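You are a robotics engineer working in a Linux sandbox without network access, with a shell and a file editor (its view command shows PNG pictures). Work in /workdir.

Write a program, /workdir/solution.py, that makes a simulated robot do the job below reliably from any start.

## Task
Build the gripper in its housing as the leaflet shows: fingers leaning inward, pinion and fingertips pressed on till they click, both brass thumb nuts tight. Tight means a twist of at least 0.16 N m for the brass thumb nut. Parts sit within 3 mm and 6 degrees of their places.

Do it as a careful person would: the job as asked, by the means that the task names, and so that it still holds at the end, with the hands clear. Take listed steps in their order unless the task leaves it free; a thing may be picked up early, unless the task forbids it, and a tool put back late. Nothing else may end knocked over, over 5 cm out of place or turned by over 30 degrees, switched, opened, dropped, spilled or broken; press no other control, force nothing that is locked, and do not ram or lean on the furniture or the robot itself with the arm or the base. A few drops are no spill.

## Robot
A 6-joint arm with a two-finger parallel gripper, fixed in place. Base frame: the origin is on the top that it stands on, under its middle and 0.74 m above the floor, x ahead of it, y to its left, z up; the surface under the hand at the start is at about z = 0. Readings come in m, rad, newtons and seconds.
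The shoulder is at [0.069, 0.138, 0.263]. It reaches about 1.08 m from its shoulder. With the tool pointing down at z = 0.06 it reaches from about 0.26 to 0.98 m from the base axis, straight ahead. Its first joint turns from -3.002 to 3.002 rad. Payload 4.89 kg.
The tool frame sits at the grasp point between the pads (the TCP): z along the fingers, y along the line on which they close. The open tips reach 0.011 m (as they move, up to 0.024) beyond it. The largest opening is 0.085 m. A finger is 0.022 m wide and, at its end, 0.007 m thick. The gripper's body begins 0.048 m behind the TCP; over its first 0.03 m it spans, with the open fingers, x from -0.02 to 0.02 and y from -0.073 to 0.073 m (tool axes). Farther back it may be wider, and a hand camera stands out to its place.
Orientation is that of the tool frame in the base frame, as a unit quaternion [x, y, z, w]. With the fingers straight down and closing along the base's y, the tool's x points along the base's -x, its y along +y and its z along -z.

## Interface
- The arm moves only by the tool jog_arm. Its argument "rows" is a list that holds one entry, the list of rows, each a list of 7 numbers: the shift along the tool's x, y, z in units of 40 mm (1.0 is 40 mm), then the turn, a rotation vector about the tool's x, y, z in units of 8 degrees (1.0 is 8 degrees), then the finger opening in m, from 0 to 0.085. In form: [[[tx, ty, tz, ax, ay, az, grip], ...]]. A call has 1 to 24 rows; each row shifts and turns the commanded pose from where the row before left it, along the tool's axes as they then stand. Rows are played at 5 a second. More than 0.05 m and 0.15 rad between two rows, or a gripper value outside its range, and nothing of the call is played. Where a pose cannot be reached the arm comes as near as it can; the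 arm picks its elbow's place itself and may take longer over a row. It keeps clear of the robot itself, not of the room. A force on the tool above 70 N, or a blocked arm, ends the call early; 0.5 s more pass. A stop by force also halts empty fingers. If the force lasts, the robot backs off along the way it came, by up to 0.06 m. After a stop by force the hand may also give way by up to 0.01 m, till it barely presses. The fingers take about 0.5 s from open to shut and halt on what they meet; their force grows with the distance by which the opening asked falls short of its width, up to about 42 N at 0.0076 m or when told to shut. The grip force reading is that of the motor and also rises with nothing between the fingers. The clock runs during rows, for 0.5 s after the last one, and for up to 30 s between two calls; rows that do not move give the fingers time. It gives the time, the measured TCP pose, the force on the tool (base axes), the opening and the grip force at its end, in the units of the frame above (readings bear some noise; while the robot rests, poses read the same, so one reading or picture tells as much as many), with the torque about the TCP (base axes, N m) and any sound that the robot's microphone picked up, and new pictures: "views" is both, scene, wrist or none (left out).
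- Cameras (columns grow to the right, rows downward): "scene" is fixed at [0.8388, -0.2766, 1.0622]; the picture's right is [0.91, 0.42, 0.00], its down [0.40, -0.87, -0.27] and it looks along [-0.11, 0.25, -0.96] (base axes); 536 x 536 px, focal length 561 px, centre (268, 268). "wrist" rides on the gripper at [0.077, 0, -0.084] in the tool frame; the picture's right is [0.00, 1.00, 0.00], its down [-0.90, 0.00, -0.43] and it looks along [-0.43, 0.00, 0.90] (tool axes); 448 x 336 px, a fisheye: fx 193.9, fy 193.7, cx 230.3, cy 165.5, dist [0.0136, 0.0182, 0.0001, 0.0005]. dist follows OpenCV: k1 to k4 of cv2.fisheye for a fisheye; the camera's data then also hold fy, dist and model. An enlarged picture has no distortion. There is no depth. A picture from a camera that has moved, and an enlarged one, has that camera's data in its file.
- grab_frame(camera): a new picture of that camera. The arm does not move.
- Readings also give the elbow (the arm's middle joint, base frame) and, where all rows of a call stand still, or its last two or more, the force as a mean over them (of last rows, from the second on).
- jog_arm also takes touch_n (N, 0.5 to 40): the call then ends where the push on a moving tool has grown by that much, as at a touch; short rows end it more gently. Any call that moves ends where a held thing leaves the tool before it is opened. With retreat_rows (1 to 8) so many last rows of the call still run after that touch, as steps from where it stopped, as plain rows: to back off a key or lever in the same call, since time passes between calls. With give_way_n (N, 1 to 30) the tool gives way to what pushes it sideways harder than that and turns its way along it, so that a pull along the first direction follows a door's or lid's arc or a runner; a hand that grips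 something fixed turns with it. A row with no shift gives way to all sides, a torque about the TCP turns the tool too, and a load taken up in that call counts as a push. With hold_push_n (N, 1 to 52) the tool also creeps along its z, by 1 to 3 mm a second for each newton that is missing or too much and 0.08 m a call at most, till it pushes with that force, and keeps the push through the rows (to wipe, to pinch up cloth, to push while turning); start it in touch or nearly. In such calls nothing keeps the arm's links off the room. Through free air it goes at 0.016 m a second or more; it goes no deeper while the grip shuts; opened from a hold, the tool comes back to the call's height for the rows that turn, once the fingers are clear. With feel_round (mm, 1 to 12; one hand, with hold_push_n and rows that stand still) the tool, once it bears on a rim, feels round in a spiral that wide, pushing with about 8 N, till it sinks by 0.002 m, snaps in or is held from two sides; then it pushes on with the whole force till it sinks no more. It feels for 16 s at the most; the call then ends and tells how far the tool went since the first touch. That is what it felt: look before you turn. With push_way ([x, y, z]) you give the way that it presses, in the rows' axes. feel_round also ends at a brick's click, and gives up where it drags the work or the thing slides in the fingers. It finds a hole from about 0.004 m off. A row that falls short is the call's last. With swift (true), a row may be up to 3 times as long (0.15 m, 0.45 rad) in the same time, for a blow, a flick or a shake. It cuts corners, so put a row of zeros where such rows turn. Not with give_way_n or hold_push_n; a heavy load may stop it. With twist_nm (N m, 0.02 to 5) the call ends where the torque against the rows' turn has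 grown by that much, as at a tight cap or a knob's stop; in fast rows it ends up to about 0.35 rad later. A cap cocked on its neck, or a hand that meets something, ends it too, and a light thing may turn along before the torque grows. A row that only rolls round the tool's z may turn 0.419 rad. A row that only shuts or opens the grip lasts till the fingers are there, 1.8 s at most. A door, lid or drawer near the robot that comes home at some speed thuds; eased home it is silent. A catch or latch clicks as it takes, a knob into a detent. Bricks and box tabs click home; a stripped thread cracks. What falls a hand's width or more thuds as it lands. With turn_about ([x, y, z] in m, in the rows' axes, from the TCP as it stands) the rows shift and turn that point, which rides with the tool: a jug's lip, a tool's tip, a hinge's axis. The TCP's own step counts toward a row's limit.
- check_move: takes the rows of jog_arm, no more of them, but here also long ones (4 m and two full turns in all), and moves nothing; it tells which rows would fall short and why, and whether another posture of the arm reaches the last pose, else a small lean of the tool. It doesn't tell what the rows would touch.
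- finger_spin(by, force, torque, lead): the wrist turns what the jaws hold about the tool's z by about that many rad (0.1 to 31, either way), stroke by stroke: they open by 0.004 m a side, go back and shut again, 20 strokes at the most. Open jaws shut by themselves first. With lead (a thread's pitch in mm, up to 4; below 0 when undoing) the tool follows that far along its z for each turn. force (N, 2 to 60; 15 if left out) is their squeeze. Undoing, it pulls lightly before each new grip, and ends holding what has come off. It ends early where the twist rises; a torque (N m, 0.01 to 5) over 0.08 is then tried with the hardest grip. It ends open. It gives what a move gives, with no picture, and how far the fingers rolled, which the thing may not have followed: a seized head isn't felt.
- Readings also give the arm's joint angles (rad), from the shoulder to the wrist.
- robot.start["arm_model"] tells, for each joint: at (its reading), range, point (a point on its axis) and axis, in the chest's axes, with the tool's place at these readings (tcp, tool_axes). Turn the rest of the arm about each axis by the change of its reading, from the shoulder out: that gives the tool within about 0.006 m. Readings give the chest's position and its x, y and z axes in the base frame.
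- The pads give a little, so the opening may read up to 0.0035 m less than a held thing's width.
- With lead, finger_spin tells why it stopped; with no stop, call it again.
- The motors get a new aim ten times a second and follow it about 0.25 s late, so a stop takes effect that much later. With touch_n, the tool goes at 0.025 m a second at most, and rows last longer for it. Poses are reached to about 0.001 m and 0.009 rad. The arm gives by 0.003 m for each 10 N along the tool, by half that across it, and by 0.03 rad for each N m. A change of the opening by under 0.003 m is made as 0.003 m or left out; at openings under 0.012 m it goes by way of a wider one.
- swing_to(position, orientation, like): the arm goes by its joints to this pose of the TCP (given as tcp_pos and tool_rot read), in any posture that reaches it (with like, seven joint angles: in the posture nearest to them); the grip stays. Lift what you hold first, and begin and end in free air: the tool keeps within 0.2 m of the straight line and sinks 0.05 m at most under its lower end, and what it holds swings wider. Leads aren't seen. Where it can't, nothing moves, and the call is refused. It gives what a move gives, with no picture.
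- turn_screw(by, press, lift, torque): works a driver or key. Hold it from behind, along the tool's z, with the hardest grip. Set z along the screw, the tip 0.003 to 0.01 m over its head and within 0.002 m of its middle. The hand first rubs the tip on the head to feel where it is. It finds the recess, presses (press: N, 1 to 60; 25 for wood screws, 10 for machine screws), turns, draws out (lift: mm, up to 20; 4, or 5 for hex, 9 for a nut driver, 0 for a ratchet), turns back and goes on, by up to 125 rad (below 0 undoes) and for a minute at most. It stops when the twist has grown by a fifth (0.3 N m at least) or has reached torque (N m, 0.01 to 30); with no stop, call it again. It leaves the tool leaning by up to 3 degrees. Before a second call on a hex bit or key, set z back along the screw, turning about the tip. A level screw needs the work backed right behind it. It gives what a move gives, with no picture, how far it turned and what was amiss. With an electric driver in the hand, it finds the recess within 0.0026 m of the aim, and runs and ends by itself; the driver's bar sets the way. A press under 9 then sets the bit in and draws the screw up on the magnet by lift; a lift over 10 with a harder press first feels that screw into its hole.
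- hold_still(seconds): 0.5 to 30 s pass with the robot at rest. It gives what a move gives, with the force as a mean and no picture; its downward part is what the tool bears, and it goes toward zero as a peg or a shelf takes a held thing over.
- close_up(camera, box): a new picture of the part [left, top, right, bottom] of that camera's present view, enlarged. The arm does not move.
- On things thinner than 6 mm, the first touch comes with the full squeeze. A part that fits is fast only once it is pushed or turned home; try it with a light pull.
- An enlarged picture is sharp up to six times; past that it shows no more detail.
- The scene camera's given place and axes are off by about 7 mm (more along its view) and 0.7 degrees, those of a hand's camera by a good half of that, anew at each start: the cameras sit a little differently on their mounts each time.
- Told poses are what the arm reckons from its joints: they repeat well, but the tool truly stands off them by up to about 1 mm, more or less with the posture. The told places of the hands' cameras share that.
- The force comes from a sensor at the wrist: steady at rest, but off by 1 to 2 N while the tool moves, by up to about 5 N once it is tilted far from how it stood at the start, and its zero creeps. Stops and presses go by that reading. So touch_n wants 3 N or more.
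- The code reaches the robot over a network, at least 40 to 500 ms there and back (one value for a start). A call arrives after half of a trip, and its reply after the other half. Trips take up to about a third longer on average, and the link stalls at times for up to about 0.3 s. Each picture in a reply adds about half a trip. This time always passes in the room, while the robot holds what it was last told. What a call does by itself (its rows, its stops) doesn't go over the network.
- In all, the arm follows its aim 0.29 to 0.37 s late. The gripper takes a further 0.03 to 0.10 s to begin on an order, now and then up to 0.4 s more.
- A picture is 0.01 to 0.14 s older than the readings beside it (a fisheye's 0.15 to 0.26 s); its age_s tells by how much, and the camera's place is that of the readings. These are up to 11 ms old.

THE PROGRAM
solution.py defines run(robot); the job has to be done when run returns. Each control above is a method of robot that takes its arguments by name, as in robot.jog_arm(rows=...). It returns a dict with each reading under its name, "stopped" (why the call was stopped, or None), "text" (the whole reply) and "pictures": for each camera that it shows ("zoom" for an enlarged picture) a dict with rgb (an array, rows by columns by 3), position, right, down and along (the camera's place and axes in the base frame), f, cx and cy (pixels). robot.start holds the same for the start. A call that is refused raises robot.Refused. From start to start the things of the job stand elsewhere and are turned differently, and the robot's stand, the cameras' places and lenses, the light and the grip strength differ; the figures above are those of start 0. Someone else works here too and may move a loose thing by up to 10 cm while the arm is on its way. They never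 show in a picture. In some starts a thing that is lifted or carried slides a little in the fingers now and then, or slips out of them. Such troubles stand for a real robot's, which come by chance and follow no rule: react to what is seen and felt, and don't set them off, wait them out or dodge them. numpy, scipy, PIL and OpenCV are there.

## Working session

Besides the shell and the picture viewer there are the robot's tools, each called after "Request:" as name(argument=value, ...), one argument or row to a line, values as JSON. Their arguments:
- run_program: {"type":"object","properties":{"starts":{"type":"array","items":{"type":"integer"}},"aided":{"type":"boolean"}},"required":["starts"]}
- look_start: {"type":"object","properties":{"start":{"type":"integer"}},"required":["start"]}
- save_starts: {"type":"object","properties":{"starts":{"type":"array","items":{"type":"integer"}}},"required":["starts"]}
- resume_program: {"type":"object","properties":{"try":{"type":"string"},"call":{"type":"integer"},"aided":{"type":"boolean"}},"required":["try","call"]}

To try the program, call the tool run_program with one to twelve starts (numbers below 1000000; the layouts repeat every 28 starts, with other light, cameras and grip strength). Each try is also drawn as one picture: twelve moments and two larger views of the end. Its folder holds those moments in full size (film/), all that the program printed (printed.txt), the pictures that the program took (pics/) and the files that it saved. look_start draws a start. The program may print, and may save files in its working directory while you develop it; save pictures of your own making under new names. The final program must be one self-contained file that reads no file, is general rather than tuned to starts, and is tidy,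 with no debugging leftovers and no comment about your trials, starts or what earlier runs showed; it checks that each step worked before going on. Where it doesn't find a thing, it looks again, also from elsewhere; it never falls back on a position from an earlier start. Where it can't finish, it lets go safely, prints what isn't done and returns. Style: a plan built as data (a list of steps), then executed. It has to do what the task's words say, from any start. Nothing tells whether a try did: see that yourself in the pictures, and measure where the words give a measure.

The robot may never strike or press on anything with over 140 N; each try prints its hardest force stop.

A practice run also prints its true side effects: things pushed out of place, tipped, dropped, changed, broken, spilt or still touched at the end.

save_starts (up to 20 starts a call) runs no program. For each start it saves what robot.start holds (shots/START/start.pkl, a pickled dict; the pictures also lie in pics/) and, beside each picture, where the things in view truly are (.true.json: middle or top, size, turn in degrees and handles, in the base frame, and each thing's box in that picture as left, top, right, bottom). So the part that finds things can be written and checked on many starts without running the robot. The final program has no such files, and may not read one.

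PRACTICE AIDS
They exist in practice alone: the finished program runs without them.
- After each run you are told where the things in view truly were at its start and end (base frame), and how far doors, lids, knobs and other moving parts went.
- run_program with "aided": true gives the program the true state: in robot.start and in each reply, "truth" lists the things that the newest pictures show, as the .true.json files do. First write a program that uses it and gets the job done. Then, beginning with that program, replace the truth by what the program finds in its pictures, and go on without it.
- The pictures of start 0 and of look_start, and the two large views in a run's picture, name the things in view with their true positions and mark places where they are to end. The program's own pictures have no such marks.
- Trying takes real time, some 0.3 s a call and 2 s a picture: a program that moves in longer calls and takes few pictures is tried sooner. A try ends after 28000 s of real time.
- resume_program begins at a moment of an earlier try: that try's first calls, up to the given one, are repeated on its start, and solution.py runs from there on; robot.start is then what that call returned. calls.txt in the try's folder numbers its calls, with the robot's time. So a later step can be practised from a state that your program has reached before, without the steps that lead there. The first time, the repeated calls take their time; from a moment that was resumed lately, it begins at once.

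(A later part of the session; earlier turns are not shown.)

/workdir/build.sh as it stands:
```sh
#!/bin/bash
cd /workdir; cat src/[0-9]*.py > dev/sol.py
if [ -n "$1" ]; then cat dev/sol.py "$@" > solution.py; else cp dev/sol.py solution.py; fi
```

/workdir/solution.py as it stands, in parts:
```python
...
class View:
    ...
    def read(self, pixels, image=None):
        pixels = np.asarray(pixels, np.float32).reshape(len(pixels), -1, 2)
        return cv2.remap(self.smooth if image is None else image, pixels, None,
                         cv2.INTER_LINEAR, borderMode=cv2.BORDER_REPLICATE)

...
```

```bash
cd /workdir && cat src/00_head.py src/50_arm.py src/60_room.py src/70_bench.py
```

```text
"""Builds the rack-and-pinion gripper of the leaflet in its housing.

Every part is known as a shape. The shapes are fitted to the edges in the
pictures: on the table, in the fingers and once put in. The job is a list of
steps (PLAN); each step fetches a part, puts it in and checks the result.
Lengths are in metres, except in the shape tables, which are in millimetres.
"""
from contextlib import contextmanager, suppress
from copy import copy
from dataclasses import dataclass, replace
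from functools import cached_property, lru_cache, partial
from itertools import batched, compress, groupby, islice, product

import cv2
import numpy as np
from numpy.lib.stride_tricks import sliding_window_view
from numpy.linalg import inv, norm
from scipy.spatial import ConvexHull, KDTree
from scipy.spatial.transform import Rotation

MM = 0.001
DEG = np.pi / 180
EX, EY, EZ = np.eye(3)


class Trouble(Exception):
    """Something did not go as it should."""


# ---------------------------------------------------------------- frames

def frame(shift=(0, 0, 0), turn=(0, 0, 0)):
    """A pose as a 4 x 4 matrix, from a shift and a rotation vector."""
    pose = np.eye(4)
    pose[:3, :3] = cv2.Rodrigues(np.array(turn, float))[0]
    pose[:3, 3] = shift
    return pose


def axes_frame(x, y, z, origin):
    pose = np.eye(4)
    pose[:3] = np.column_stack([x, y, z, origin])
    return pose


def spin(angle):
    return frame(turn=(0, 0, angle))


def raised(pose, height):
    return frame((0, 0, height)) @ pose


def apply(pose, points):
    return np.asarray(points) @ pose[:3, :3].T + pose[:3, 3]


def turn_of(pose):
    return Rotation.from_matrix(pose[:3, :3]).as_rotvec()


def unit(vector):
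    return vector / (norm(vector, axis=-1, keepdims=True) + 1e-12)


def cross(a, b):
    return np.array([a[1] * b[2] - a[2] * b[1], a[2] * b[0] - a[0] * b[2], a[0] * b[1] - a[1] * b[0]])


def swing(start, end):
    """The shortest rotation vector that takes one direction to another."""
    axis = cross(start, end)
    angle = np.arctan2(norm(axis), start @ end)
    return angle * (unit(axis) if norm(axis) > 1e-9 else EY)


def apart(a, b):
    """The distance and the angle between two poses."""
    return norm(a[:3, 3] - b[:3, 3]), norm(turn_of(inv(a) @ b))


def part_way(start, end, share):
    step = inv(start) @ end
    return start @ frame(share * step[:3, 3], share * turn_of(step))


def nudged(pose, pivot, change):
    """The pose shifted by change[:3] and turned by change[3:] about the pivot."""
    return frame(pivot + change[:3], change[3:6]) @ frame(-pivot) @ pose


# ---------------------------------------------------------------- the arm and its cameras

class Arm:
    """Moves the tool, works the fingers and takes pictures.

    `aim` is the pose that the arm was told, `tool` the pose that it has.
    """

    def __init__(self, robot):
        self.robot = robot
        self.lens = robot.start["pictures"]["wrist"]
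        self.opening = min(WIDEST, robot.start["finger_gap"])
        self.note(robot.start)
        self.aim = self.tool
        self.told_mount = inv(self.tool) @ camera_pose(self.lens)
        self.mount_error = np.eye(4)
        self.pictures = 1
        self.clicked = False

    @property
    def mount(self):
        return self.told_mount @ self.mount_error

    def note(self, reply):
        self.tool = frame(reply["tcp_pos"], Rotation.from_quat(reply["tool_rot"]).as_rotvec())
        self.gap = reply["finger_gap"]

    def call(self, control, **arguments):
        try:
            reply = getattr(self.robot, control)(**arguments)
        except self.robot.Refused as refusal:
            raise Trouble(f"{control} was refused: {refusal}") from None
        self.note(reply)
        self.clicked |= any(sound in str(reply.get("heard")) for sound in ("snap", "click"))
        return reply

    def follow(self, poses, rest=0, **guards):
        """Aim at the poses in turn and rest for some rows; tells why it stopped early or short, if it did."""
        aims = [self.aim, *poses, *rest * (poses[-1:] or [self.aim])]
        for first in range(0, len(aims) - 1, 24):
            leg = aims[first:first + 25]
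            steps = [inv(a) @ b for a, b in zip(leg, leg[1:])]
            rows = [np.r_[step[:3, 3] / 0.04, turn_of(step) / (8 * DEG), self.opening].tolist() for step in steps]
            stopped = self.call("jog_arm", rows=[rows], **guards)["stopped"]
            distance, angle = apart(leg[-1], self.tool)
            if poses and (distance > 8 * MM or angle > 4 * DEG):
                stopped = stopped or "it fell short"
            self.aim = self.tool if stopped or distance > 2.5 * MM or angle > 1.2 * DEG else leg[-1]
            if stopped:
                return stopped
        return None

    def move(self, *tools, rest=0, step=0.035, **guards):
        """Go straight through some poses nearby, allowing for how far the tool stands off its aim."""
        aims = [self.aim, *(tool @ inv(self.tool) @ self.aim for tool in tools)]
        return self.follow([pose for a, b in zip(aims, aims[1:]) for pose in line(a, b, step)], rest, **guards)

    def rise(self, height, **options):
        return self.move(raised(self.tool, height), **options)

    def set_fingers(self, opening):
        self.opening = float(np.clip(opening, 0, WIDEST))
        self.follow([], rest=3)

    def scene_view(self):
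        picture = self.robot.grab_frame(camera="scene")["pictures"]["scene"]
        return View(picture["rgb"], camera_pose(picture), picture["f"], (picture["cx"], picture["cy"]))

    def wrist_view(self, point, radius):
        """An enlarged picture of the ball round a point, from where the hand stands."""
        lens, size = self.lens, np.array(self.lens["rgb"].shape[1::-1])
        local = apply(inv(self.tool @ self.mount), point)
        off_axis = np.arctan2(norm(local[:2]), local[2])
        bent = off_axis * np.polyval([*lens["dist"][::-1], 1], off_axis ** 2)
        half = np.clip(lens["f"] * np.arctan(radius / norm(local)), size[0] / 12, size[1] / 2.4)
        centre = np.clip((lens["cx"], lens["cy"]) + lens["f"] * bent * unit(local[:2]), half, size - half)
        window = np.r_[centre - half, centre + half].round().astype(int).tolist()
        picture = self.robot.close_up(camera="wrist", box=window)["pictures"]["zoom"]
        self.steady_by(camera_pose(picture))
        return View(picture["rgb"], self.tool @ self.mount, picture["f"], (picture["cx"], picture["cy"]),
                    [(hand_solid(round(self.gap / MM), camera=False), self.tool)])

    def steady_by(self, camera):
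        """The camera's told place is steadier than the tool's, so take the tool's from it."""
        self.pictures += 1
        self.told_mount = part_way(self.told_mount, inv(self.tool) @ camera, 1 / self.pictures)
        self.tool = camera @ inv(self.told_mount)


# ---------------------------------------------------------------- keeping clear

HOVER = 0.05        # the hand waits this high over a part
CRUISE = 0.075      # on long ways it passes over the tallest part, wherever that may be
DOUBT = 0.06        # the hand's outline is less sure by this much for each metre behind the TCP


def lowest_of(solid, poses, doubt=0.0):
    """The height of a solid's lowest point in one pose or several, less the doubt for each metre behind its origin."""
    heights = poses[..., 2, :3] @ solid.corners.T - doubt * np.maximum(-solid.corners[:, 2], 0)
    return heights.min(-1) + poses[..., 2, 3]


class Room:
    """The bench and the bodies (shape, pose) on it, for telling where the arm may go.

    Barred are the tool's poses that it could not get to, although they seemed free.
    """

    def __init__(self, housing, bodies, barred=()):
        self.housing, self.table, self.barred = housing, housing[2, 3], barred
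        self.margin = 0.0
        self.backward = unit(housing[:3, 1] * (1, 1, 0))
        # A robot that stands close to the wall may come as near to it as its own shoulder must.
        self.wall = max(self.backward @ housing[:3, 3] + WALL,
                        self.backward @ SHOULDER + UPPER_ARM_SIDESTEP + LINK_RADII[0] + MM)
        self.bodies = [*bodies, (NEXT_KIT, housing), (STAND, np.eye(4))]
        self.points = np.vstack([apply(pose, shape.cloud) for shape, pose in self.bodies])
        self.owners = np.repeat(range(len(self.bodies)), [len(shape.cloud) for shape, _ in self.bodies])
        self.tree = KDTree(self.points)

    def with_margin(self, margin):
        """The same room, in which the hand wants so much more space, and more still when it leans."""
        room = copy(self)
        room.margin = margin
        return room

    def bars(self, tool):
        return any(distance < 8 * MM and angle < 8 * DEG for distance, angle in map(partial(apart, tool), self.barred))

    def gap_to(self, solid, pose, doubt=0.0):
        """The free space round a solid, up to 3 cm, less the doubt for each metre behind its origin."""
        near = self.tree.query_ball_point(apply(pose, solid.middle), solid.radius + 0.03)
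        local = apply(inv(pose), self.points[near])
        local = local[((local > solid.corners.min(0) - 0.04) & (local < solid.corners.max(0) + 0.04)).all(1)]
        gap = np.min(solid.distance(local) - doubt * np.maximum(-local[:, 2], 0), initial=0.03)
        if 0 < gap < 0.012:
            corners = apply(pose, solid.corners)
            distances, nearest = self.tree.query(corners, distance_upper_bound=0.012)
            for owner in np.unique(self.owners[nearest[distances < 0.012]]):
                shape, place = self.bodies[owner]
                gap = min(gap, shape.distance(apply(inv(place), corners)).min())
        return gap

    def height_of(self, solid, pose, doubt=0.0):
        return lowest_of(solid, pose, doubt) - self.table

    def wall_gap(self, tool):
        links = arm_points(tool, strained=True)
        if links is None:
            return -1.0
        hand = apply(tool, hand_solid(round(WIDEST / MM)).corners)
        return self.wall - max((links @ self.backward + LINK_RADII).max(), (hand @ self.backward).max() + 0.01)

    def clearance(self, tool, opening, load=None, least_wall_gap=0.0, strained=False):
        """The least free space round the arm, the hand and its load; below zero where it cannot go."""
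        links, hand = arm_points(tool, strained), hand_solid(round(opening / MM))
        if links is None or self.wall_gap(tool) < least_wall_gap:
            return -1.0
        links_free = np.minimum(self.tree.query(links, distance_upper_bound=0.1)[0], links[:, 2] - self.table)
        gaps = [(links_free - LINK_RADII).min() - 0.01, self.height_of(hand, tool, DOUBT),
                self.gap_to(hand, tool, DOUBT) - self.margin * (1 + 2 * tilt_of(tool))]
        if load:
            gaps += [gap(load.kind.shape, tool @ load.pose) for gap in (self.gap_to, self.height_of)]
        return min(gaps)

    def clear_down_to(self, tool, openings):
        """The least free space round the hand as it comes straight down to this pose."""
        least = np.inf
        for height, opening in product((0, HOVER, HOVER / 2), openings):
            least = min(least, self.clearance(raised(tool, height), opening))
            if least < 0:
                break
        return least

    def way_up(self, tool, opening, load):
        """The poses by which to lift a load; one that lies under the housing's edge is first drawn out."""
        shape, poses = load.kind.shape, [raised(tool, 4 * MM)]
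        outward = frame(5 * MM * unit((tool - self.housing)[:3, 3] * (1, 1, 0)))

        def is_overhung(pose):
            points = apply(inv(self.housing) @ pose @ load.pose, shape.cloud)
            return any(HOUSING.shape.distance(points + up * EZ).min() < 7 * MM for up in np.arange(0.02, 0.09, 0.01))

        on_table = self.height_of(shape, tool @ load.pose) < 3 * MM
        while on_table and is_overhung(poses[-1]) and self.clearance(outward @ poses[-1], opening, load) > MM:
            poses.append(outward @ poses[-1])
        return [poses[0], poses[-1], raised(poses[-1], HOVER)] if poses[1:] else [raised(tool, HOVER)]

    def plain_route(self, start, goal, opening, load):
        """The lowest clear way up, across and down, as poses; None where there is none."""
        free = partial(self.clearance, opening=opening, load=load, strained=True,
                       least_wall_gap=np.clip(self.wall_gap(start), -0.03, -3 * MM))

        def clear(poses, needed):
            return all(free(pose) >= needed for pose in poses)

        least = np.clip(min(free(start), free(goal)) - MM, -5 * MM, 15 * MM)
        lowest = max(start[2, 3], goal[2, 3])
        if apart(start, goal)[0] > 0.08:
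            hanging = apply(start @ load.pose, load.kind.shape.corners)[:, 2].min() if load else start[2, 3] - 0.025
            lowest = max(lowest, self.table + CRUISE + start[2, 3] - hanging)
        for across, height in product(sorted({15 * MM, least})[::-1], np.arange(lowest, max(lowest, 0.4) + 0.01, 0.02)):
            corners = [start, *(within_reach(raised(end, height - end[2, 3])) for end in (start, goal)), goal]
            legs = [line(a, b) if max(apart(a, b)) > 1e-4 else [] for a, b in zip(corners, corners[1:])]
            if clear(legs[1], across) and clear(legs[0] + legs[2], min(least, 5 * MM)):
                return [pose for leg in legs for pose in leg + leg[-1:]]
        return None

    def route(self, start, goal, opening, load=None):
        """A clear way, if need be by first stretching the arm out ahead."""
        poses = self.plain_route(start, goal, opening, load)
        if poses is not None:
            return poses
        elbow_axis, _ = wrist_axes(start[:3, 3], start[:3, 2])
        ahead = 0.5 * cross(elbow_axis, EZ) + SIDESTEP * elbow_axis + 0.08 * EZ
        for turn in sorted(np.arange(-40, 41, 2) * DEG, key=abs):
            via = rolled(SHOULDER + apply(spin(turn), ahead), -EZ, roll_of(start))
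            first = self.plain_route(start, via, opening, load)
            second = first and self.plain_route(via, goal, opening, load)
            if second:
                return first + second
        return None


def within_reach(tool):
    """The pose, drawn in toward the shoulder as far as the arm needs."""
    inward = unit((SHOULDER - tool[:3, 3]) * (1, 1, 0))
    nearer = (frame(shift * inward) @ tool for shift in np.arange(0, 0.2, 0.01))
    return next((pose for pose in nearer if arm_points(pose) is not None), tool)


# ---------------------------------------------------------------- the bench

RIM = 0.08                              # the height of the housing's walls
SIGHT = unit(np.array([-0.2, 0, 1]))    # a line of sight past the fingers, in the tool frame
LEANS = [0, 0.2, *(size * 1j ** quarter for size in (0.4, 0.7) for quarter in np.arange(0, 4, 0.5))]
SURVEY = [(way * x, y, 0) for way, y in ((1, -0.05), (-1, 0.13), (1, -0.23)) for x in np.linspace(-0.33, 0.33, 5)]
FAINT, LIKELY, CLEAR = 0.3, 0.42, 0.5   # the support for a part that may be there, up to one that is
SOUGHT = (FINGER, TIP, PINION, NUT, ROLLER, SERVO, RACK, COVER)


def overlap(a, b):
    inside = a.kind.shape.distance(apply(inv(a.pose) @ b.pose, b.kind.shape.cloud))
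    return inside.min() < -1.5 * MM or norm(a.middle - b.middle) < 0.01


def likeliest(things, kind):
    return max((thing for thing in things if thing.kind is kind), key=lambda thing: thing.support, default=None)


class Bench:
    """What is known of the things on the bench, and the ways to look at them."""

    def __init__(self, arm):
        self.arm = arm
        self.housing = self.leaflet = self.held = None
        self.loose, self.fitted = [], []
        self.fallen = set()     # the kinds of which a part may lie any way up
        self.hints = []         # spots where such a part may lie askew
        self.barred = []

    @property
    def table(self):
        return self.housing.pose[2, 3]

    def fixed_bodies(self):
        return [self.housing.body, self.leaflet.body, *(thing.body for thing in self.fitted),
                (NEXT_LEAFLET, self.housing.pose)]

    def bodies(self, but=None):
        return self.fixed_bodies() + [thing.body for thing in self.loose if thing is not but]

    def room(self, but=None):
        return Room(self.housing.pose, self.bodies(but), self.barred)

    @contextmanager
    def attempting(self, tool):
        """If there is trouble in getting to this pose or working there, it is barred till the next part is taken."""
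        try:
            yield
        except Trouble:
            self.barred.append(tool)
            raise

    def travel(self, goal):
        """Take the tool to a pose by a clear way; where that is narrow, go slowly and stop at a touch."""
        arm, room, opening = self.arm, self.room(), max(self.arm.gap, self.arm.opening)
        poses = room.route(arm.aim, goal, opening, self.held)
        if poses is None:
            raise Trouble("there is no clear way for the arm")
        near = [room.clearance(pose, opening, self.held, -1, True) < 0.012 for pose in (arm.aim, *poses)]
        for narrow, leg in groupby(range(len(poses)), lambda i: near[i] or near[i + 1]):
            stopped = arm.follow([poses[i] for i in leg], rest=2, **{"touch_n": 12} if narrow else {})
            if stopped:
                raise Trouble(f"the arm stopped on its way: {stopped}")

    def sighting(self, point, distance, lean, roll):
        """The tool's pose that has the camera at this distance from the point.

        The lean is a complex number: radians away from the shoulder, and to the left.
        """
        outward = unit((point - SHOULDER) * (1, 1, 0))
        along = -frame(turn=np.imag(lean) * outward + np.real(lean) * cross(outward, EZ))[:3, 2]
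        tool = frame(point)
        for _ in range(3):
            tool = rolled(tool[:3, 3], along, roll)
            tool[:3, 3] = point - tool[:3, :3] @ (distance * SIGHT + self.arm.mount[:3, 3])
        return tool

    def face(self, points, distance, but=None, slant=0.0, unlike=()):
        """Take the camera to where it sees these points best: at about this slant, and unlike some earlier views."""
        arm, room, bodies, middle = self.arm, self.room(), self.bodies(but), points.mean(0)
        now = roll_of(arm.tool)

        def cost(tool):
            eye = apply(tool, arm.mount[:3, 3])
            way = unit(eye - middle)
            return (abs(np.arccos(way[2]) - slant) + 0.3 * tilt_of(tool) + 0.06 * abs(roll_of(tool) - now)
                    + 2 * hidden(eye, points, bodies).mean()
                    + 5 * sum(max(0, way @ unit(view.eye - middle) - 0.75) for view in unlike))

        for farther in (0, 0.05, 0.1, 0.15):
            tools = [self.sighting(middle, distance + farther, lean, roll)
                     for lean, roll in product(LEANS, np.linspace(-2.8, 2.8, 9))]
            for tool in sorted((tool for tool in tools if arm_points(tool) is not None), key=cost):
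                if not room.bars(tool) and room.clearance(tool, arm.gap, self.held) > 0.015:
                    with self.attempting(tool):
                        return self.travel(tool)
        raise Trouble("the camera cannot get to look there")

    def get_to_know(self):
        self.arm.opening = WIDEST
        self.find_fixtures()
        self.calibrate()
        self.survey()

    def find_fixtures(self):
        """Find the housing and the leaflet behind it; if they do not show, lift the hand and use its camera too."""
        arm = self.arm
        for attempt in range(5):
            if attempt % 2:
                arm.rise(0.06, rest=2)
            view = arm.wrist_view(np.array([0.7, 0, 0]), 0.4) if attempt in (2, 4) else arm.scene_view()
            housing = find_housing(view)
            if housing.support >= 0.4:
                ways = [(pose, find_leaflet(view, pose)) for pose in (housing.pose, housing.pose @ spin(np.pi))]
                merits = [support(view, HOUSING.shape, pose) + leaflet.support for pose, leaflet in ways]
                housing.pose, self.leaflet = ways[np.argmax(merits)]
                self.housing = housing
                return
        raise Trouble("the housing is not to be seen")

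    def calibrate(self):
        """Look at the housing from all round, to learn its true pose and that of the hand's camera."""
        arm, housing, room = self.arm, self.housing, self.room()
        leaflet = inv(housing.pose) @ self.leaflet.pose
        views = []
        for lean, roll in ((0, -2.4), (0.4, -1.6), (0, -0.8), (-0.3, 0), (0, 0.8), (0.4, 1.6), (0, 2.4)):
            middle = apply(housing.pose, (0, 0, 0.07))
            tool = self.sighting(middle, 0.24, lean, roll)
            if room.clearance(tool, arm.gap) < 0.015:
                continue
            self.travel(tool)
            views.append(arm.wrist_view(middle, 0.09))
            if len(views) == 1:
                facing = spin(turn_of(housing.pose)[2])
                housing.pose = match(views[0], HOUSING, middle * (1, 1, 0), 0.045, [facing], 10 * DEG).pose
        housing.pose, arm.mount_error = fit_housing_and_mount(views, housing.pose)
        self.leaflet.pose = housing.pose @ leaflet

    def notice(self, view, least=FAINT):
        """Bring the list of loose parts up to date with a picture; those in full view need the least support."""
        view = bare = view.among(self.fixed_bodies())

        def in_full_view(thing):
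            return bare.shows(apply(thing.pose, thing.kind.shape.cloud)).mean() > 0.9

        for thing in filter(in_full_view, self.loose):
            thing.pose = fit_pose(thing.kind.shape, [view], thing.pose, ON_TABLE, 3 * MM)
            thing.support = likeness(view, thing.kind, thing.pose)
        view = view.among([thing.body for thing in self.loose if thing.support >= CLEAR])
        for kind in SOUGHT:
            rests = kind.rests if kind in self.fallen else kind.rests[:kind.usual]
            for spot in spots_for(view, kind, self.table):
                x, y, _ = apply(inv(self.housing.pose), spot)
                if -0.53 < x < 0.47 and abs(y) < WALL:
                    thing = match(view, kind, spot, 0.015 + 0.2 * kind.shape.radius, rests)
                    if self.enter(thing) and thing.support >= CLEAR:
                        view = view.among([thing.body])
                    elif kind in self.fallen:
                        self.hints.append(replace(thing, pose=frame(spot) @ kind.rests[0]))
        self.loose = [thing for thing in self.loose if thing.support >= least or not in_full_view(thing)]

    def enter(self, thing):
        """Add a part to the loose ones, unless something likelier has its place."""
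        if thing.support < FAINT or overlap(self.housing, thing):
            return False
        rivals = [other for other in self.loose if overlap(thing, other)]
        if any(other.support > thing.support for other in rivals):
            return False
        self.loose = [other for other in self.loose if other not in rivals] + [thing]
        return True

    def look_over(self, point):
        with suppress(Trouble):
            self.face(point[None], 0.27)
            self.notice(self.arm.wrist_view(point, 0.135))

    def survey(self, shift=(0, 0, 0), until=None):
        """Look over the table round the housing, if wanted only till a part of some kind is seen."""
        for spot in SURVEY:
            self.look_over(apply(self.housing.pose, np.add(spot, shift)))
            if any(thing.kind is until and thing.support >= CLEAR for thing in self.loose):
                return

    def inspect(self, guess, slant=0.3):
        """Look closely at a part and its neighbours; gives the part as it really lies (or None), and the picture."""
        kind, radius, facing = guess.kind, guess.kind.shape.radius, guess.pose[:3, 2]
        self.face(apply(guess.pose, kind.shape.skin[::8]), 0.2, guess, slant)
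        self.notice(self.arm.wrist_view(guess.middle, 0.11), LIKELY)
        guess = min((thing for thing in self.loose if thing.kind is kind and norm(thing.middle - guess.middle) < 0.03),
                    key=lambda thing: norm(thing.middle - guess.middle), default=guess)
        self.loose = [thing for thing in self.loose if thing is not guess]
        sure = [thing.body for thing in self.loose if thing.support >= CLEAR and not overlap(thing, guess)]
        view = self.arm.wrist_view(guess.middle, radius + 0.02).among(self.fixed_bodies() + sure)
        thing = match(view, kind, np.r_[guess.middle[:2], self.table], 0.01 + 0.1 * radius, kind.rests, thorough=True)
        return self.accept(thing, CLEAR, facing), view

    def accept(self, thing, least, facing):
        """The part, now listed in place of whatever was thought to lie there; None if its support is too small."""
        if thing.support < least:
            return None
        thing.suppose_facing(facing)
        self.loose = [other for other in self.loose if not overlap(thing, other)] + [thing]
        return thing

    def misfit(self, thing):
        """How far a part is from just touching the table or other things."""
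        others = [other.body for other in self.loose if not overlap(thing, other)]
        room = Room(self.housing.pose, self.fixed_bodies() + others)
        return abs(min(room.gap_to(*thing.body), room.height_of(*thing.body)))

    def study(self, kind, point, rise=None):
        """Look from three sides for a part that may lie any way: on the table, or within some rise of a point."""
        radius, views = kind.shape.radius, []
        if rise is None:
            point, rise = np.r_[point[:2], self.table + 0.004 + radius / 2], radius / 2
        aside = 0.008 + 0.5 * radius
        for slant in (0, 0.55, 0.55):
            self.face(point[None], 0.23, slant=slant, unlike=views)
            views.append(self.arm.wrist_view(point, radius + aside + 0.6 * rise).among(self.fixed_bodies()))
        thing = match_askew(views, kind, guesses_askew(views, kind, point, (aside, aside, rise)), self.misfit)
        return self.accept(thing, LIKELY, EZ), views[0]

    def spots_on_housing(self, kind):
        """Points on the housing where a part of this kind may lie: its colour, where no such part belongs."""
        top = apply(self.housing.pose, (0, 0, RIM + 0.005))
        self.face(top[None], 0.25)
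        view = self.arm.wrist_view(top, 0.135)
        alike = [thing.body for thing in self.fitted if thing.kind.colour == kind.colour]
        colour = "yellow" if kind is NUT else kind.colour   # steel glares like brass
        evidence = (view.colours[colour] & ~view.colours["black"] & ~view.cover_mask(alike + view.blockers, 2)
                    & view.cover_mask([self.housing.body], 0 if kind.colour == "grey" else 12))
        return [view.point_at(pixel, top[2])
                for pixel in clusters(evidence, 2 * kind.shape.radius / view.pixel_size(top), 0.04, 2)]

    def sightings(self, kind, left):
        """Close looks at ever less likely places for a part; each gives the part (or None) and a picture."""
        if left:
            yield self.inspect(left)
            yield self.study(kind, left.middle)
        for shift, slant in ((None, 0.3), ((0, 0, 0), 0.5), ((-0.1, 0.08, 0), 0), ((0.08, -0.06, 0), 0.6)):
            if shift:
                self.survey(shift, until=kind)
                self.fallen.add(kind)
            if kind in self.fallen:
                for spot in self.spots_on_housing(kind):
                    yield self.study(kind, spot, 0.035)
            for _ in range(5):
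                if guess := likeliest(self.loose, kind):
                    yield self.inspect(guess, slant)
            for _ in range(3):
                if hint := likeliest(self.hints, kind):
                    self.hints = [other for other in self.hints if norm(other.middle - hint.middle) > 0.03]
                    yield self.study(kind, hint.middle)

    def find(self, kind, left=None):
        """A loose part of this kind and a close picture of it; if one was just left somewhere, that one."""
        for thing, view in self.sightings(kind, left):
            if thing:
                return thing, view
        raise Trouble(f"no {kind.name} is to be seen")
```

```bash
cd /workdir && cat dev/log.py dev/brief.sh dev/stats.sh; tail -5 solution.py; ./build.sh dev/log.py; python -c "import ast;ast.parse(open('solution.py').read())"
```

```text
# ---- dev logging
import pickle, time, base64
np.set_printoptions(precision=2, suppress=True, linewidth=170)
LOG, CHECK, TAG = [], {}, ['']
ALLK = {k.name: k for k in (*SOUGHT, HOUSING, LEAFLET)}
class Counted:
    def __init__(self, robot, n=0):
        self.r, self.n, self.start, self.Refused, self.t = robot, n, robot.start, robot.Refused, 0
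    def __getattr__(self, name):
        def f(**k):
            self.n += 1
            r = getattr(self.r, name)(**k)
            self.t = r.get('time_s', self.t); self.last = r
            if name not in ('jog_arm', 'close_up', 'grab_frame') or r['stopped'] or r.get('heard') or 'hold_push_n' in k or VERBOSE[0]:
                extra = {a: b for a, b in r.items() if a not in ('stopped', 'text', 'pictures', 'time_s', 'tcp_pos', 'tool_rot', 'force', 'torque', 'finger_gap', 'grasp_force', 'joint angles', 'elbow', 'chest position', 'chest axes', 'truth') and not a.startswith(('joints allow', 'stopped in'))}
                if name != 'close_up': print(f'   #{self.n} {name}', {a: b for a, b in k.items() if a != 'rows'}, '|', str(r['stopped']).split('; the commanded')[0], '|', extra, 'z %.1f' % (r['tcp_pos'][2] * 1000), 'F', r['force'], 'gap %.1f' % (r['finger_gap'] * 1000))
            return r
        return f
VERBOSE = [False]
import builtins, sys as _s, traceback as _tb
def print(*a, **k):
    builtins.print(*a, **k)
    if a and str(a[0]).startswith('Trouble') and _s.exc_info()[0] is not Trouble: builtins.print('BUG', _tb.format_exc()[-700:])
_wv = Arm.wrist_view
def _logged(self, point, radius):
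    import sys
    v = _wv(self, point, radius)
    f = sys._getframe(1); tag = f.f_code.co_name + '<' + f.f_back.f_code.co_name.replace('g', '', f.f_back.f_code.co_name == 'g')
    LOG.append(dict(rgb=v.rgb, camera=v.camera, focal=v.focal, centre=v.centre + 0.5, tool=self.tool, gap=self.gap, t=self.robot.t, n=self.robot.n, tag=tag, step=TAG[0]))
    return v
Arm.wrist_view = _logged
def six(p): return np.r_[p[:3, 3] / MM, turn_of(p) / DEG]
def pack(t): return t and (t.kind.name, t.pose, t.support)
def unpack(t): return t and Thing(ALLK[t[0]], t[1], t[2])
def checkpoint(w, name):
    b, a = w.bench, w.arm
    CHECK[name] = pickle.dumps(dict(n=a.robot.n, housing=pack(b.housing), leaflet=pack(b.leaflet), held=pack(b.held), loose=[pack(t) for t in b.loose],
        seats={k: (s, pack(t)) for k, (s, t) in w.done.items()}, fallen=[k.name for k in b.fallen], grip=w.hand.grip and vars(w.hand.grip),
        arm={k: v for k, v in vars(a).items() if k not in ('robot', 'lens')}, lens={**a.lens, 'rgb': np.zeros((336, 448, 0))}))
    print(f'== {name} call {a.robot.n} t {a.robot.t} cpu {time.process_time():.0f}')
def restore(robot, blob):
    c = pickle.loads(base64.b64decode(blob))
    a = Arm.__new__(Arm); vars(a).update(c['arm']); a.robot = Counted(robot, c['n']); a.lens = c['lens']
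    b = Bench(a); w = Builder(b)
    b.housing, b.leaflet, b.held, b.loose = unpack(c['housing']), unpack(c['leaflet']), unpack(c['held']), [unpack(t) for t in c['loose']]
    w.done = {k: (s, unpack(t)) for k, (s, t) in c['seats'].items()}; b.fitted = [t for _, t in w.done.values()]
    b.fallen = {ALLK[k] for k in c['fallen']}; w.hand.grip = c['grip'] and Grip(**c['grip'])
    return w
def dump(**k):
    pickle.dump(dict(views=LOG, check=CHECK, **k), open('log.pkl', 'wb'))
def after(cls, name):
    def deco(f):
        orig = getattr(cls, name)
        def g(self, *a, **k):
            pre = self.bench.held.pose if name == 'see_held' else None
            r = orig(self, *a, **k)
            try: f(self, r, *a[:f.__code__.co_argcount - 2 - (name == 'see_held')], **({'pre': pre} if name == 'see_held' else {}))
            except Exception as e: print('HOOK', name, repr(e))
            return r
        setattr(cls, name, g)
    return deco
@after(Hand, 'see_held')
def _(self, r, pre):
    h = self.bench.held; LOG[-1].update(kind=h.kind.name, before=pre, after=h.pose)
    if apart(h.pose,pre)[0]>0.8*MM or apart(h.pose,pre)[1]>DEG: print('   SLID', np.r_[(h.pose - pre)[:3, 3] / MM, turn_of(h.pose @ inv(pre)) / DEG], 'q %.2f gap %.1f' % (h.support, self.arm.gap / MM), 'pic', len(LOG) - 1)
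@after(Hand, 'take')
def _(self, r, thing, grip, view):
    h = self.bench.held; pass
    print('   took w%.0f tilt %.0f' % (grip.width / MM, tilt_of(self.arm.tool) / DEG), np.r_[(h.pose - grip.hold)[:3, 3] / MM, turn_of(h.pose @ inv(grip.hold)) / DEG], 'q %.2f gap %.1f' % (h.support, self.arm.gap / MM), 'pic', len(LOG) - 1)
@after(Builder, 'line_up')
def _(self, seen, step, seat): print('   lined', six(inv(seen) @ self.hand.carried.pose), 'seen', six(inv(seat) @ seen)[:3], 'pic', len(LOG) - 1)
@after(Builder, 'enter')
def _(self, seen, step, seat): self.seat = inv(self.leeway(step, self.bench.housing.pose @ frame(np.multiply(step.at, MM), step.yaw * DEG * EZ))) @ seat; print('   entered', six(inv(seen) @ self.hand.carried.pose))
@after(Builder, 'press')
def _(self, r, seen): print('   pressed', r, six(inv(seen) @ self.hand.carried.pose)[:3])
@after(Builder, 'screw')
def _(self, r, seen): print('   screwed', r, '%.1f' % (seen / MM))
@after(Builder, 'measure')
def _(self, r, t): LOG[-1].update(found=pack(t)); print('   measured', six(inv(self.seat) @ t.pose), 'q %.2f' % t.support, 'pic', len(LOG) - 1)
@after(Bench, 'inspect')
def _(self, r, guess):
    t = r[0]; LOG[-1].update(found=pack(t))
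    print('   inspect', guess.kind.name, 'q %.2f' % guess.support, '->', t and '%.2f %s up %.2f' % (t.support, (t.middle / MM).round(), t.pose[2, 2]), 'pic', len(LOG) - 1)
def show_loose(b):
    print('loose:', '; '.join('%s %.2f (%.0f %.0f)' % (t.kind.name[-5:], t.support, *t.middle[:2] / MM) for t in b.loose if t.kind is not ROLLER))
@after(Bench, 'calibrate')
def _(self, r): print('housing', six(self.housing.pose), 'mount', six(self.arm.mount_error))
_co = Builder.carry_out
def _carry(self, step):
    if step.name in self.done: return
    if len(self.done) >= globals().get('UPTO', 99): return
    TAG[0] = step.name
    if not CHECK: show_loose(self.bench)
    if step.name not in CHECK: checkpoint(self, step.name)
    return _co(self, step)
Builder.carry_out = _carry
_run, _B = run, Builder
def run(robot):
    import sys, io, traceback
    g = globals(); keep = []; out, buf = sys.stdout, io.StringIO(); sys.stdout = buf
    try:
        if 'BLOB' in g:
            w = restore(robot, BLOB); keep.append(w); w.bench.get_to_know = lambda: None
            if 'SLIPPED' in g:
                kind = PLAN[len(w.done)].kind; w.arm.robot.n = SLIPPED; w.arm.note(robot.start); w.arm.aim = w.arm.tool
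                w.bench.loose.remove(max((t for t in w.bench.loose if t.kind is kind), key=lambda t: t.support))
                w.bench.held = Thing(kind, frame()); w.hand.grip = Grip(frame(), 0.03, 0.04, 0); w.hand.recover()
            g['Arm'], g['Bench'], g['Builder'] = (lambda r: w.arm), (lambda a: w.bench), (lambda b: w)
            _run(robot)
        else:
            g['Builder'] = lambda b: keep.append(_B(b)) or keep[0]
            _run(Counted(robot))
    except Exception: print('CRASH', traceback.format_exc()[-900:])
    finally:
        sys.stdout = out; open('full.txt', 'w').write(buf.getvalue())
        print('\n'.join(l for l in buf.getvalue().split('\n') if not l.startswith(('   ', '==', 'The ', 'loose', 'housing')) or 'SLID' in l)[-1200:], 'done', len(keep[0].done))
        b = keep[0].bench
        dump(H=b.housing and b.housing.pose, L=b.leaflet and b.leaflet.pose, E=b.arm.mount_error)
@after(Bench, 'study')
def _(self, r, kind, point):
    t = r[0]; LOG[-1].update(study=(kind.name, point), found=pack(t), fitted=[pack(t) for t in self.fitted], loose=[pack(x) for x in self.loose if x is not t])
    print('   study', kind.name, (point / MM).round(), '->', t and '%.2f %s up %s' % (t.support, (t.middle / MM).round(), t.pose[2, :3]), 'pic', len(LOG) - 1, 'cpu %.0f' % time.process_time())
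_fo = Arm.follow
def _follow(self, poses, rest=0, **g):
    r = _fo(self, poses, rest, **g)
    if poses and (not r or r == 'it fell short'):
        d, a = apart(poses[-1], self.tool)
        if d > 3 * MM or a > 1.5 * DEG: print('   OFF', r, '%.1f mm %.1f deg' % (d / MM, a / DEG), len(poses), rest, g, 'at', self.tool[:3, 3], 'call', self.robot.n)
    return r
Arm.follow = _follow
_wu = Room.way_up
def _way_up(self, *a):
    r = _wu(self, *a)
    if r[1:]: print('   DRAWN OUT %.0f' % (apart(r[0], r[1])[0] / MM))
    return r
Room.way_up = _way_up
#!/bin/bash
grep -v "^The \|^loose\|jog_arm {'touch_n': [34]}\|hold_push_n': \(2\|1[0248]\|2[25]\)}.*| None | {'mean force': [^h]*$\|lined\|entered\|finger_spin\|^housing" /workdir/runs/$1*/full.txt | sed 's/\[[-0-9. ]*\] q 0/q 0/; s/ cpu.*//; s/; the commanded.*//' | cut -c1-150
#!/bin/bash
# clicks, nut stops, worst measured offsets
for d in /workdir/runs/$1*; do echo "$(basename $d): snaps $(grep -c "'heard': 'snap'" $d/full.txt) twist $(grep -c 'twist at the wrist rose' $d/full.txt) other-heard $(grep -o "'heard': '[a-z, ]*'" $d/full.txt | grep -v snap | sort | uniq -c | tr -s ' \n' ' ') feel $(grep -c feel_round $d/full.txt) pressedFalse $(grep -c 'pressed False' $d/full.txt) measured $(grep -c measured $d/full.txt) minq $(grep measured $d/full.txt | grep -o 'q 0.[0-9]*' | sort | head -1) took $(grep -c took $d/full.txt) $(grep took $d/full.txt | grep -o 'q 0.[0-9]*' | sort | head -2 | tr '\n' ' ') inspect $(grep -o -- '-> 0.[0-9]*' $d/full.txt | sort | head -2| tr '\n' ' ') None $(grep -c -- '-> None' $d/full.txt) study $(grep -c '   study' $d/full.txt)"; done
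def _way_up(self, *a):
    r = _wu(self, *a)
    if r[1:]: print('   DRAWN OUT %.0f' % (apart(r[0], r[1])[0] / MM))
    return r
Room.way_up = _way_up
```

Request:
run_program(
  starts=[68,69,70,71],
)

```text
start 68: the program ran to its end; ended at 1148 s after 415 calls; force stops 0; side effects: none; picture: runs/042_start68/film.png
truly, at the start (base frame, m): servo middle [0.611, 0.096, 0.022], turned -4.0 degrees; toothed rack middle [0.849, -0.021, 0.016], turned -29.0 degrees; gripper finger middle [0.532, -0.265, 0.032], turned -70.0 degrees; toothed rack middle [0.691, -0.259, 0.016], turned -168.0 degrees; gripper finger middle [0.564, -0.031, 0.032], turned 11.0 degrees; cover plate middle [0.874, -0.287, 0.009], turned -23.0 degrees; pinion middle [0.525, -0.17, 0.005], turned -84.0 degrees; fingertip middle [0.452, -0.154, 0.008], turned -37.0 degrees; fingertip middle [0.593, -0.16, 0.008], turned 13.0 degrees; brass thumb nut middle [0.952, -0.326, 0.007], turned 86.0 degrees; brass thumb nut middle [0.885, -0.102, 0.007], turned -11.0 degrees
truly, at the end (base frame, m): servo middle [0.77, -0.12, 0.054], turned 0.0 degrees; toothed rack middle [0.742, -0.131, 0.086], turned 0.0 degrees; gripper finger middle [0.81, -0.12, 0.11], turned -179.0 degrees; toothed rack middle [0.78, -0.11, 0.086], turned -179.0 degrees; gripper finger middle [0.711, -0.12, 0.11], turned 0.0 degrees; cover plate middle [0.76, -0.12, 0.089], turned 0.0 degrees; fingertip middle [0.804, -0.12, 0.146], turned -180.0 degrees; fingertip middle [0.718, -0.12, 0.146], turned -179.0 degrees; brass thumb nut middle [0.76, -0.166, 0.091], turned 88.0 degrees; brass thumb nut middle [0.76, -0.074, 0.091], turned -30.0 degrees; leaflet middle [0.877, 0.14, 0.133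], turned 2.0 degrees; roller middle [1.12, -0.21, 0.008], turned 0.0 degrees; roller middle [1.143, -0.165, 0.008], turned 0.0 degrees; roller middle [1.165, -0.21, 0.008], turned 0.0 degrees
   SLID [ 0.24  0.57 -1.06 -0.01 -0.    0.08] q 0.79 gap 12.0 pic 54
 done 11

start 69: the program ran to its end; ended at 1088 s after 449 calls; force stops 0; side effects: none; picture: runs/042_start69/film.png
truly, at the start (base frame, m): servo middle [0.227, -0.516, 0.022], turned -122.0 degrees; toothed rack middle [0.431, -0.684, 0.016], turned -46.0 degrees; gripper finger middle [0.278, -0.581, 0.032], turned -123.0 degrees; toothed rack middle [0.562, -0.784, 0.016], turned 115.0 degrees; gripper finger middle [0.433, -0.415, 0.032], turned -126.0 degrees; cover plate middle [0.725, -0.673, 0.009], turned -84.0 degrees; pinion middle [0.295, -0.471, 0.005], turned -112.0 degrees; fingertip middle [0.374, -0.614, 0.008], turned 153.0 degrees; fingertip middle [0.49, -0.461, 0.008], turned -155.0 degrees; brass thumb nut middle [0.51, -0.64, 0.007], turned 154.0 degrees; brass thumb nut middle [0.577, -0.641, 0.007], turned 121.0 degrees; leaflet middle [0.608, -0.343, 0.133], turned -38.0 degrees
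truly, at the end (base frame, m): servo middle [0.46, -0.559, 0.054], turned -45.0 degrees; toothed rack middle [0.431, -0.546, 0.086], turned -45.0 degrees; gripper finger middle [0.418, -0.517, 0.11], turned -45.0 degrees; toothed rack middle [0.474, -0.559, 0.086], turned 135.0 degrees; gripper finger middle [0.488, -0.587, 0.11], turned 135.0 degrees; cover plate middle [0.452, -0.552, 0.089], turned -45.0 degrees; fingertip middle [0.422, -0.521, 0.145], turned 135.0 degrees; fingertip middle [0.484, -0.583, 0.146], turned 134.0 degrees; brass thumb nut middle [0.42, -0.584, 0.091], turned 111.0 degrees; brass thumb nut middle [0.485, -0.519, 0.091], turned 79.0 degrees; leaflet middle [0.608, -0.343, 0.133], turned -38.0 degrees; roller middle [0.643, -0.87, 0.008], turned -45.0 degrees; roller middle [0.692, -0.854, 0.008], turned -45.0 degrees; roller middle [0.675, -0.902, 0.008], turned -45.0 degrees
   SLID [ 0.01 -0.06  0.99 -0.   -0.09  0.04] q 0.78 gap 40.0 pic 25
   SLID [-2.03  0.04  1.49  0.   -0.5   0.  ] q 0.89 gap 18.5 pic 155
   SLID [ 0.75 -0.03  0.52  0.    0.01 -0.03] q 0.77 gap 18.5 pic 182
 done 11

start 70: the program ran to its end; ended at 1317 s after 466 calls; force stops 0; side effects: none; picture: runs/042_start70/film.png
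truly, at the start (base frame, m): servo middle [0.453, -0.167, 0.022], turned 167.0 degrees; toothed rack middle [0.542, -0.454, 0.016], turned -9.0 degrees; gripper finger middle [0.603, -0.244, 0.032], turned 55.0 degrees; toothed rack middle [0.751, -0.241, 0.016], turned -37.0 degrees; gripper finger middle [0.577, -0.387, 0.032], turned -75.0 degrees; cover plate middle [0.88, -0.387, 0.009], turned 81.0 degrees; pinion middle [0.55, -0.168, 0.005], turned 142.0 degrees; fingertip middle [0.59, -0.133, 0.008], turned -49.0 degrees; fingertip middle [0.506, -0.351, 0.008], turned 14.0 degrees; brass thumb nut middle [0.777, -0.635, 0.007], turned -76.0 degrees; brass thumb nut middle [0.779, -0.448, 0.007], turned -104.0 degrees
truly, at the end (base frame, m): servo middle [0.672, -0.347, 0.054], turned -46.0 degrees; toothed rack middle [0.687, -0.347, 0.086], turned 136.0 degrees; gripper finger middle [0.63, -0.304, 0.11], turned -44.0 degrees; toothed rack middle [0.644, -0.332, 0.086], turned -45.0 degrees; gripper finger middle [0.701, -0.375, 0.11], turned 136.0 degrees; cover plate middle [0.664, -0.34, 0.089], turned 135.0 degrees; fingertip middle [0.634, -0.308, 0.146], turned 136.0 degrees; fingertip middle [0.696, -0.371, 0.146], turned 136.0 degrees; brass thumb nut middle [0.632, -0.372, 0.091], turned -94.0 degrees; brass thumb nut middle [0.697, -0.307, 0.091], turned -113.0 degrees; leaflet middle [0.892, -0.156, 0.133], turned -46.0 degrees; roller middle [0.856, -0.658, 0.008], turned -45.0 degrees; roller middle [0.904, -0.642, 0.008], turned -45.0 degrees
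Trouble: the finger did not come up.
 done 11
BUG NoneType: None

start 71: the program ran to its end; ended at 1128 s after 475 calls; force stops 0; side effects: none; picture: runs/042_start71/film.png
truly, at the start (base frame, m): servo middle [0.407, -0.304, 0.022], turned 47.0 degrees; toothed rack middle [0.491, -0.629, 0.016], turned 144.0 degrees; gripper finger middle [0.392, -0.385, 0.032], turned -146.0 degrees; toothed rack middle [0.592, -0.513, 0.016], turned -168.0 degrees; gripper finger middle [0.483, -0.536, 0.032], turned 143.0 degrees; cover plate middle [0.91, -0.504, 0.009], turned -126.0 degrees; pinion middle [0.545, -0.317, 0.005], turned 76.0 degrees; fingertip middle [0.474, -0.389, 0.008], turned -33.0 degrees; fingertip middle [0.708, -0.335, 0.008], turned -102.0 degrees; brass thumb nut middle [0.786, -0.467, 0.007], turned 59.0 degrees; brass thumb nut middle [0.777, -0.6, 0.007], turned -68.0 degrees; leaflet middle [0.799, -0.185, 0.133], turned -49.0 degrees
truly, at the end (base frame, m): servo middle [0.672, -0.418, 0.054], turned -45.0 degrees; toothed rack middle [0.686, -0.417, 0.086], turned 136.0 degrees; gripper finger middle [0.701, -0.446, 0.11], turned 136.0 degrees; toothed rack middle [0.644, -0.405, 0.086], turned -45.0 degrees; gripper finger middle [0.63, -0.376, 0.11], turned -45.0 degrees; cover plate middle [0.664, -0.41, 0.089], turned -45.0 degrees; fingertip middle [0.634, -0.38, 0.146], turned 135.0 degrees; fingertip middle [0.696, -0.441, 0.146], turned 135.0 degrees; brass thumb nut middle [0.632, -0.443, 0.091], turned 36.0 degrees; brass thumb nut middle [0.697, -0.378, 0.091], turned -80.0 degrees; leaflet middle [0.799, -0.185, 0.133], turned -49.0 degrees; roller middle [0.856, -0.728, 0.008],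 turned -45.0 degrees; roller middle [0.904, -0.713, 0.008], turned -45.0 degrees; roller middle [0.887, -0.76, 0.008], turned -45.0 degrees; roller middle [0.935, -0.745, 0.008], turned -45.0 degrees
   SLID [ 0.61 -0.01 -0.63  0.01  6.85 -0.15] q 0.82 gap 39.1 pic 45
 done 11
```

```bash
cd /workdir && dev/stats.sh 042 && grep -n -B8 -A14 "did not come up" runs/042_start70/full.txt | cut -c1-220; cat runs/042_start70/printed.txt | tail -5
```

```text
042_start68: snaps 3 twist 2 other-heard  feel 0 pressedFalse 0 measured 12 minq q 0.72 took 15 q 0.66 q 0.68  inspect -> 0.73 -> 0.73  None 0 study 0
042_start69: snaps 3 twist 2 other-heard  feel 0 pressedFalse 0 measured 11 minq q 0.75 took 16 q 0.43 q 0.60  inspect -> 0.72 -> 0.73  None 0 study 0
042_start70: snaps 3 twist 2 other-heard  feel 1 pressedFalse 0 measured 11 minq q 0.69 took 16 q 0.65 q 0.66  inspect -> 0.61 -> 0.70  None 0 study 0
042_start71: snaps 3 twist 2 other-heard  feel 2 pressedFalse 0 measured 12 minq q 0.77 took 16 q 0.64 q 0.67  inspect -> 0.65 -> 0.73  None 0 study 0
86-   lined [ 0.13  0.01 27.31 -0.12  0.05 -0.39] seen [ 0.19  0.79 -0.01] pic 133
87-   #300 jog_arm {'touch_n': 4} | stopped in row 16: the force on the tool changed by as much as was asked | {} z 139.2 F [0.8, 0.1, 0.8] gap 18.8
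88-   entered [-0.6  -0.11 -0.1   0.32  0.1  -0.02]
89-   measured [-0.39  1.08 -0.47  0.31  0.1   0.85] q 0.78 pic 137
90-The first finger is in.
91-== second finger call 309 t 978.6 cpu 143
92-   inspect finger q 0.74 -> 0.79 [ 577. -386.   31.] up 1.00 pic 139
93-   #318 jog_arm {} | stopped in row 3: the held thing left the tool | {} z 132.0 F [0.6, 0.3, -0.3] gap 4.1
94:Trouble: the finger did not come up.
95-   inspect finger q 0.96 -> 0.76 [ 526. -396.   11.] up 0.18 pic 144
96-   took w19 tilt 35 [-0.56  0.    0.08  0.    0.    0.  ] q 0.83 gap 19.2 pic 146
97-   #341 jog_arm {'touch_n': 3} | stopped in row 6: the force on the tool changed by as much as was asked | {} z 40.3 F [-0.2, 0.4, 2.6] gap 19.2
98-   inspect finger q 0.77 -> 0.94 [ 538. -468.   31.] up 1.00 pic 150
99-   took w19 tilt 0 [ 0.15  0.   -0.5  -0.    0.   -0.  ] q 0.87 gap 18.8 pic 152
100-   lined [-0.16  0.01 27.6   0.2  -0.06  0.19] seen [-0.15  0.1  -0.19] pic 156
101-   #361 jog_arm {'touch_n': 4} | stopped in row 16: the force on the tool changed by as much as was asked | {} z 138.8 F [0.1, 0.1, 0.8] gap 18.8
102-   entered [ 0.09 -0.07  0.1   0.15 -0.03  0.24]
103-   measured [-1.    0.19 -0.01  0.14 -0.    0.65] q 0.91 pic 160
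104-The second finger is in.
105-== first fingertip call 369 t 1119.4 cpu 171
106-   inspect fingertip q 0.57 -> 0.91 [ 590. -133.    7.] up -0.00 pic 162
107-   took w19 tilt 45 [-0.12  0.06 -0.12  0.    0.   -0.02] q 0.80 gap 18.3 pic 164
108-   #384 jog_arm {'touch_n': 3} | stopped in row 6: the force on the tool changed by as much as was asked | {} z 26.8 F [-1.2, -0.6, 1.6] gap 18.3
Trouble: the finger did not come up.
 done 11
BUG NoneType: None
```

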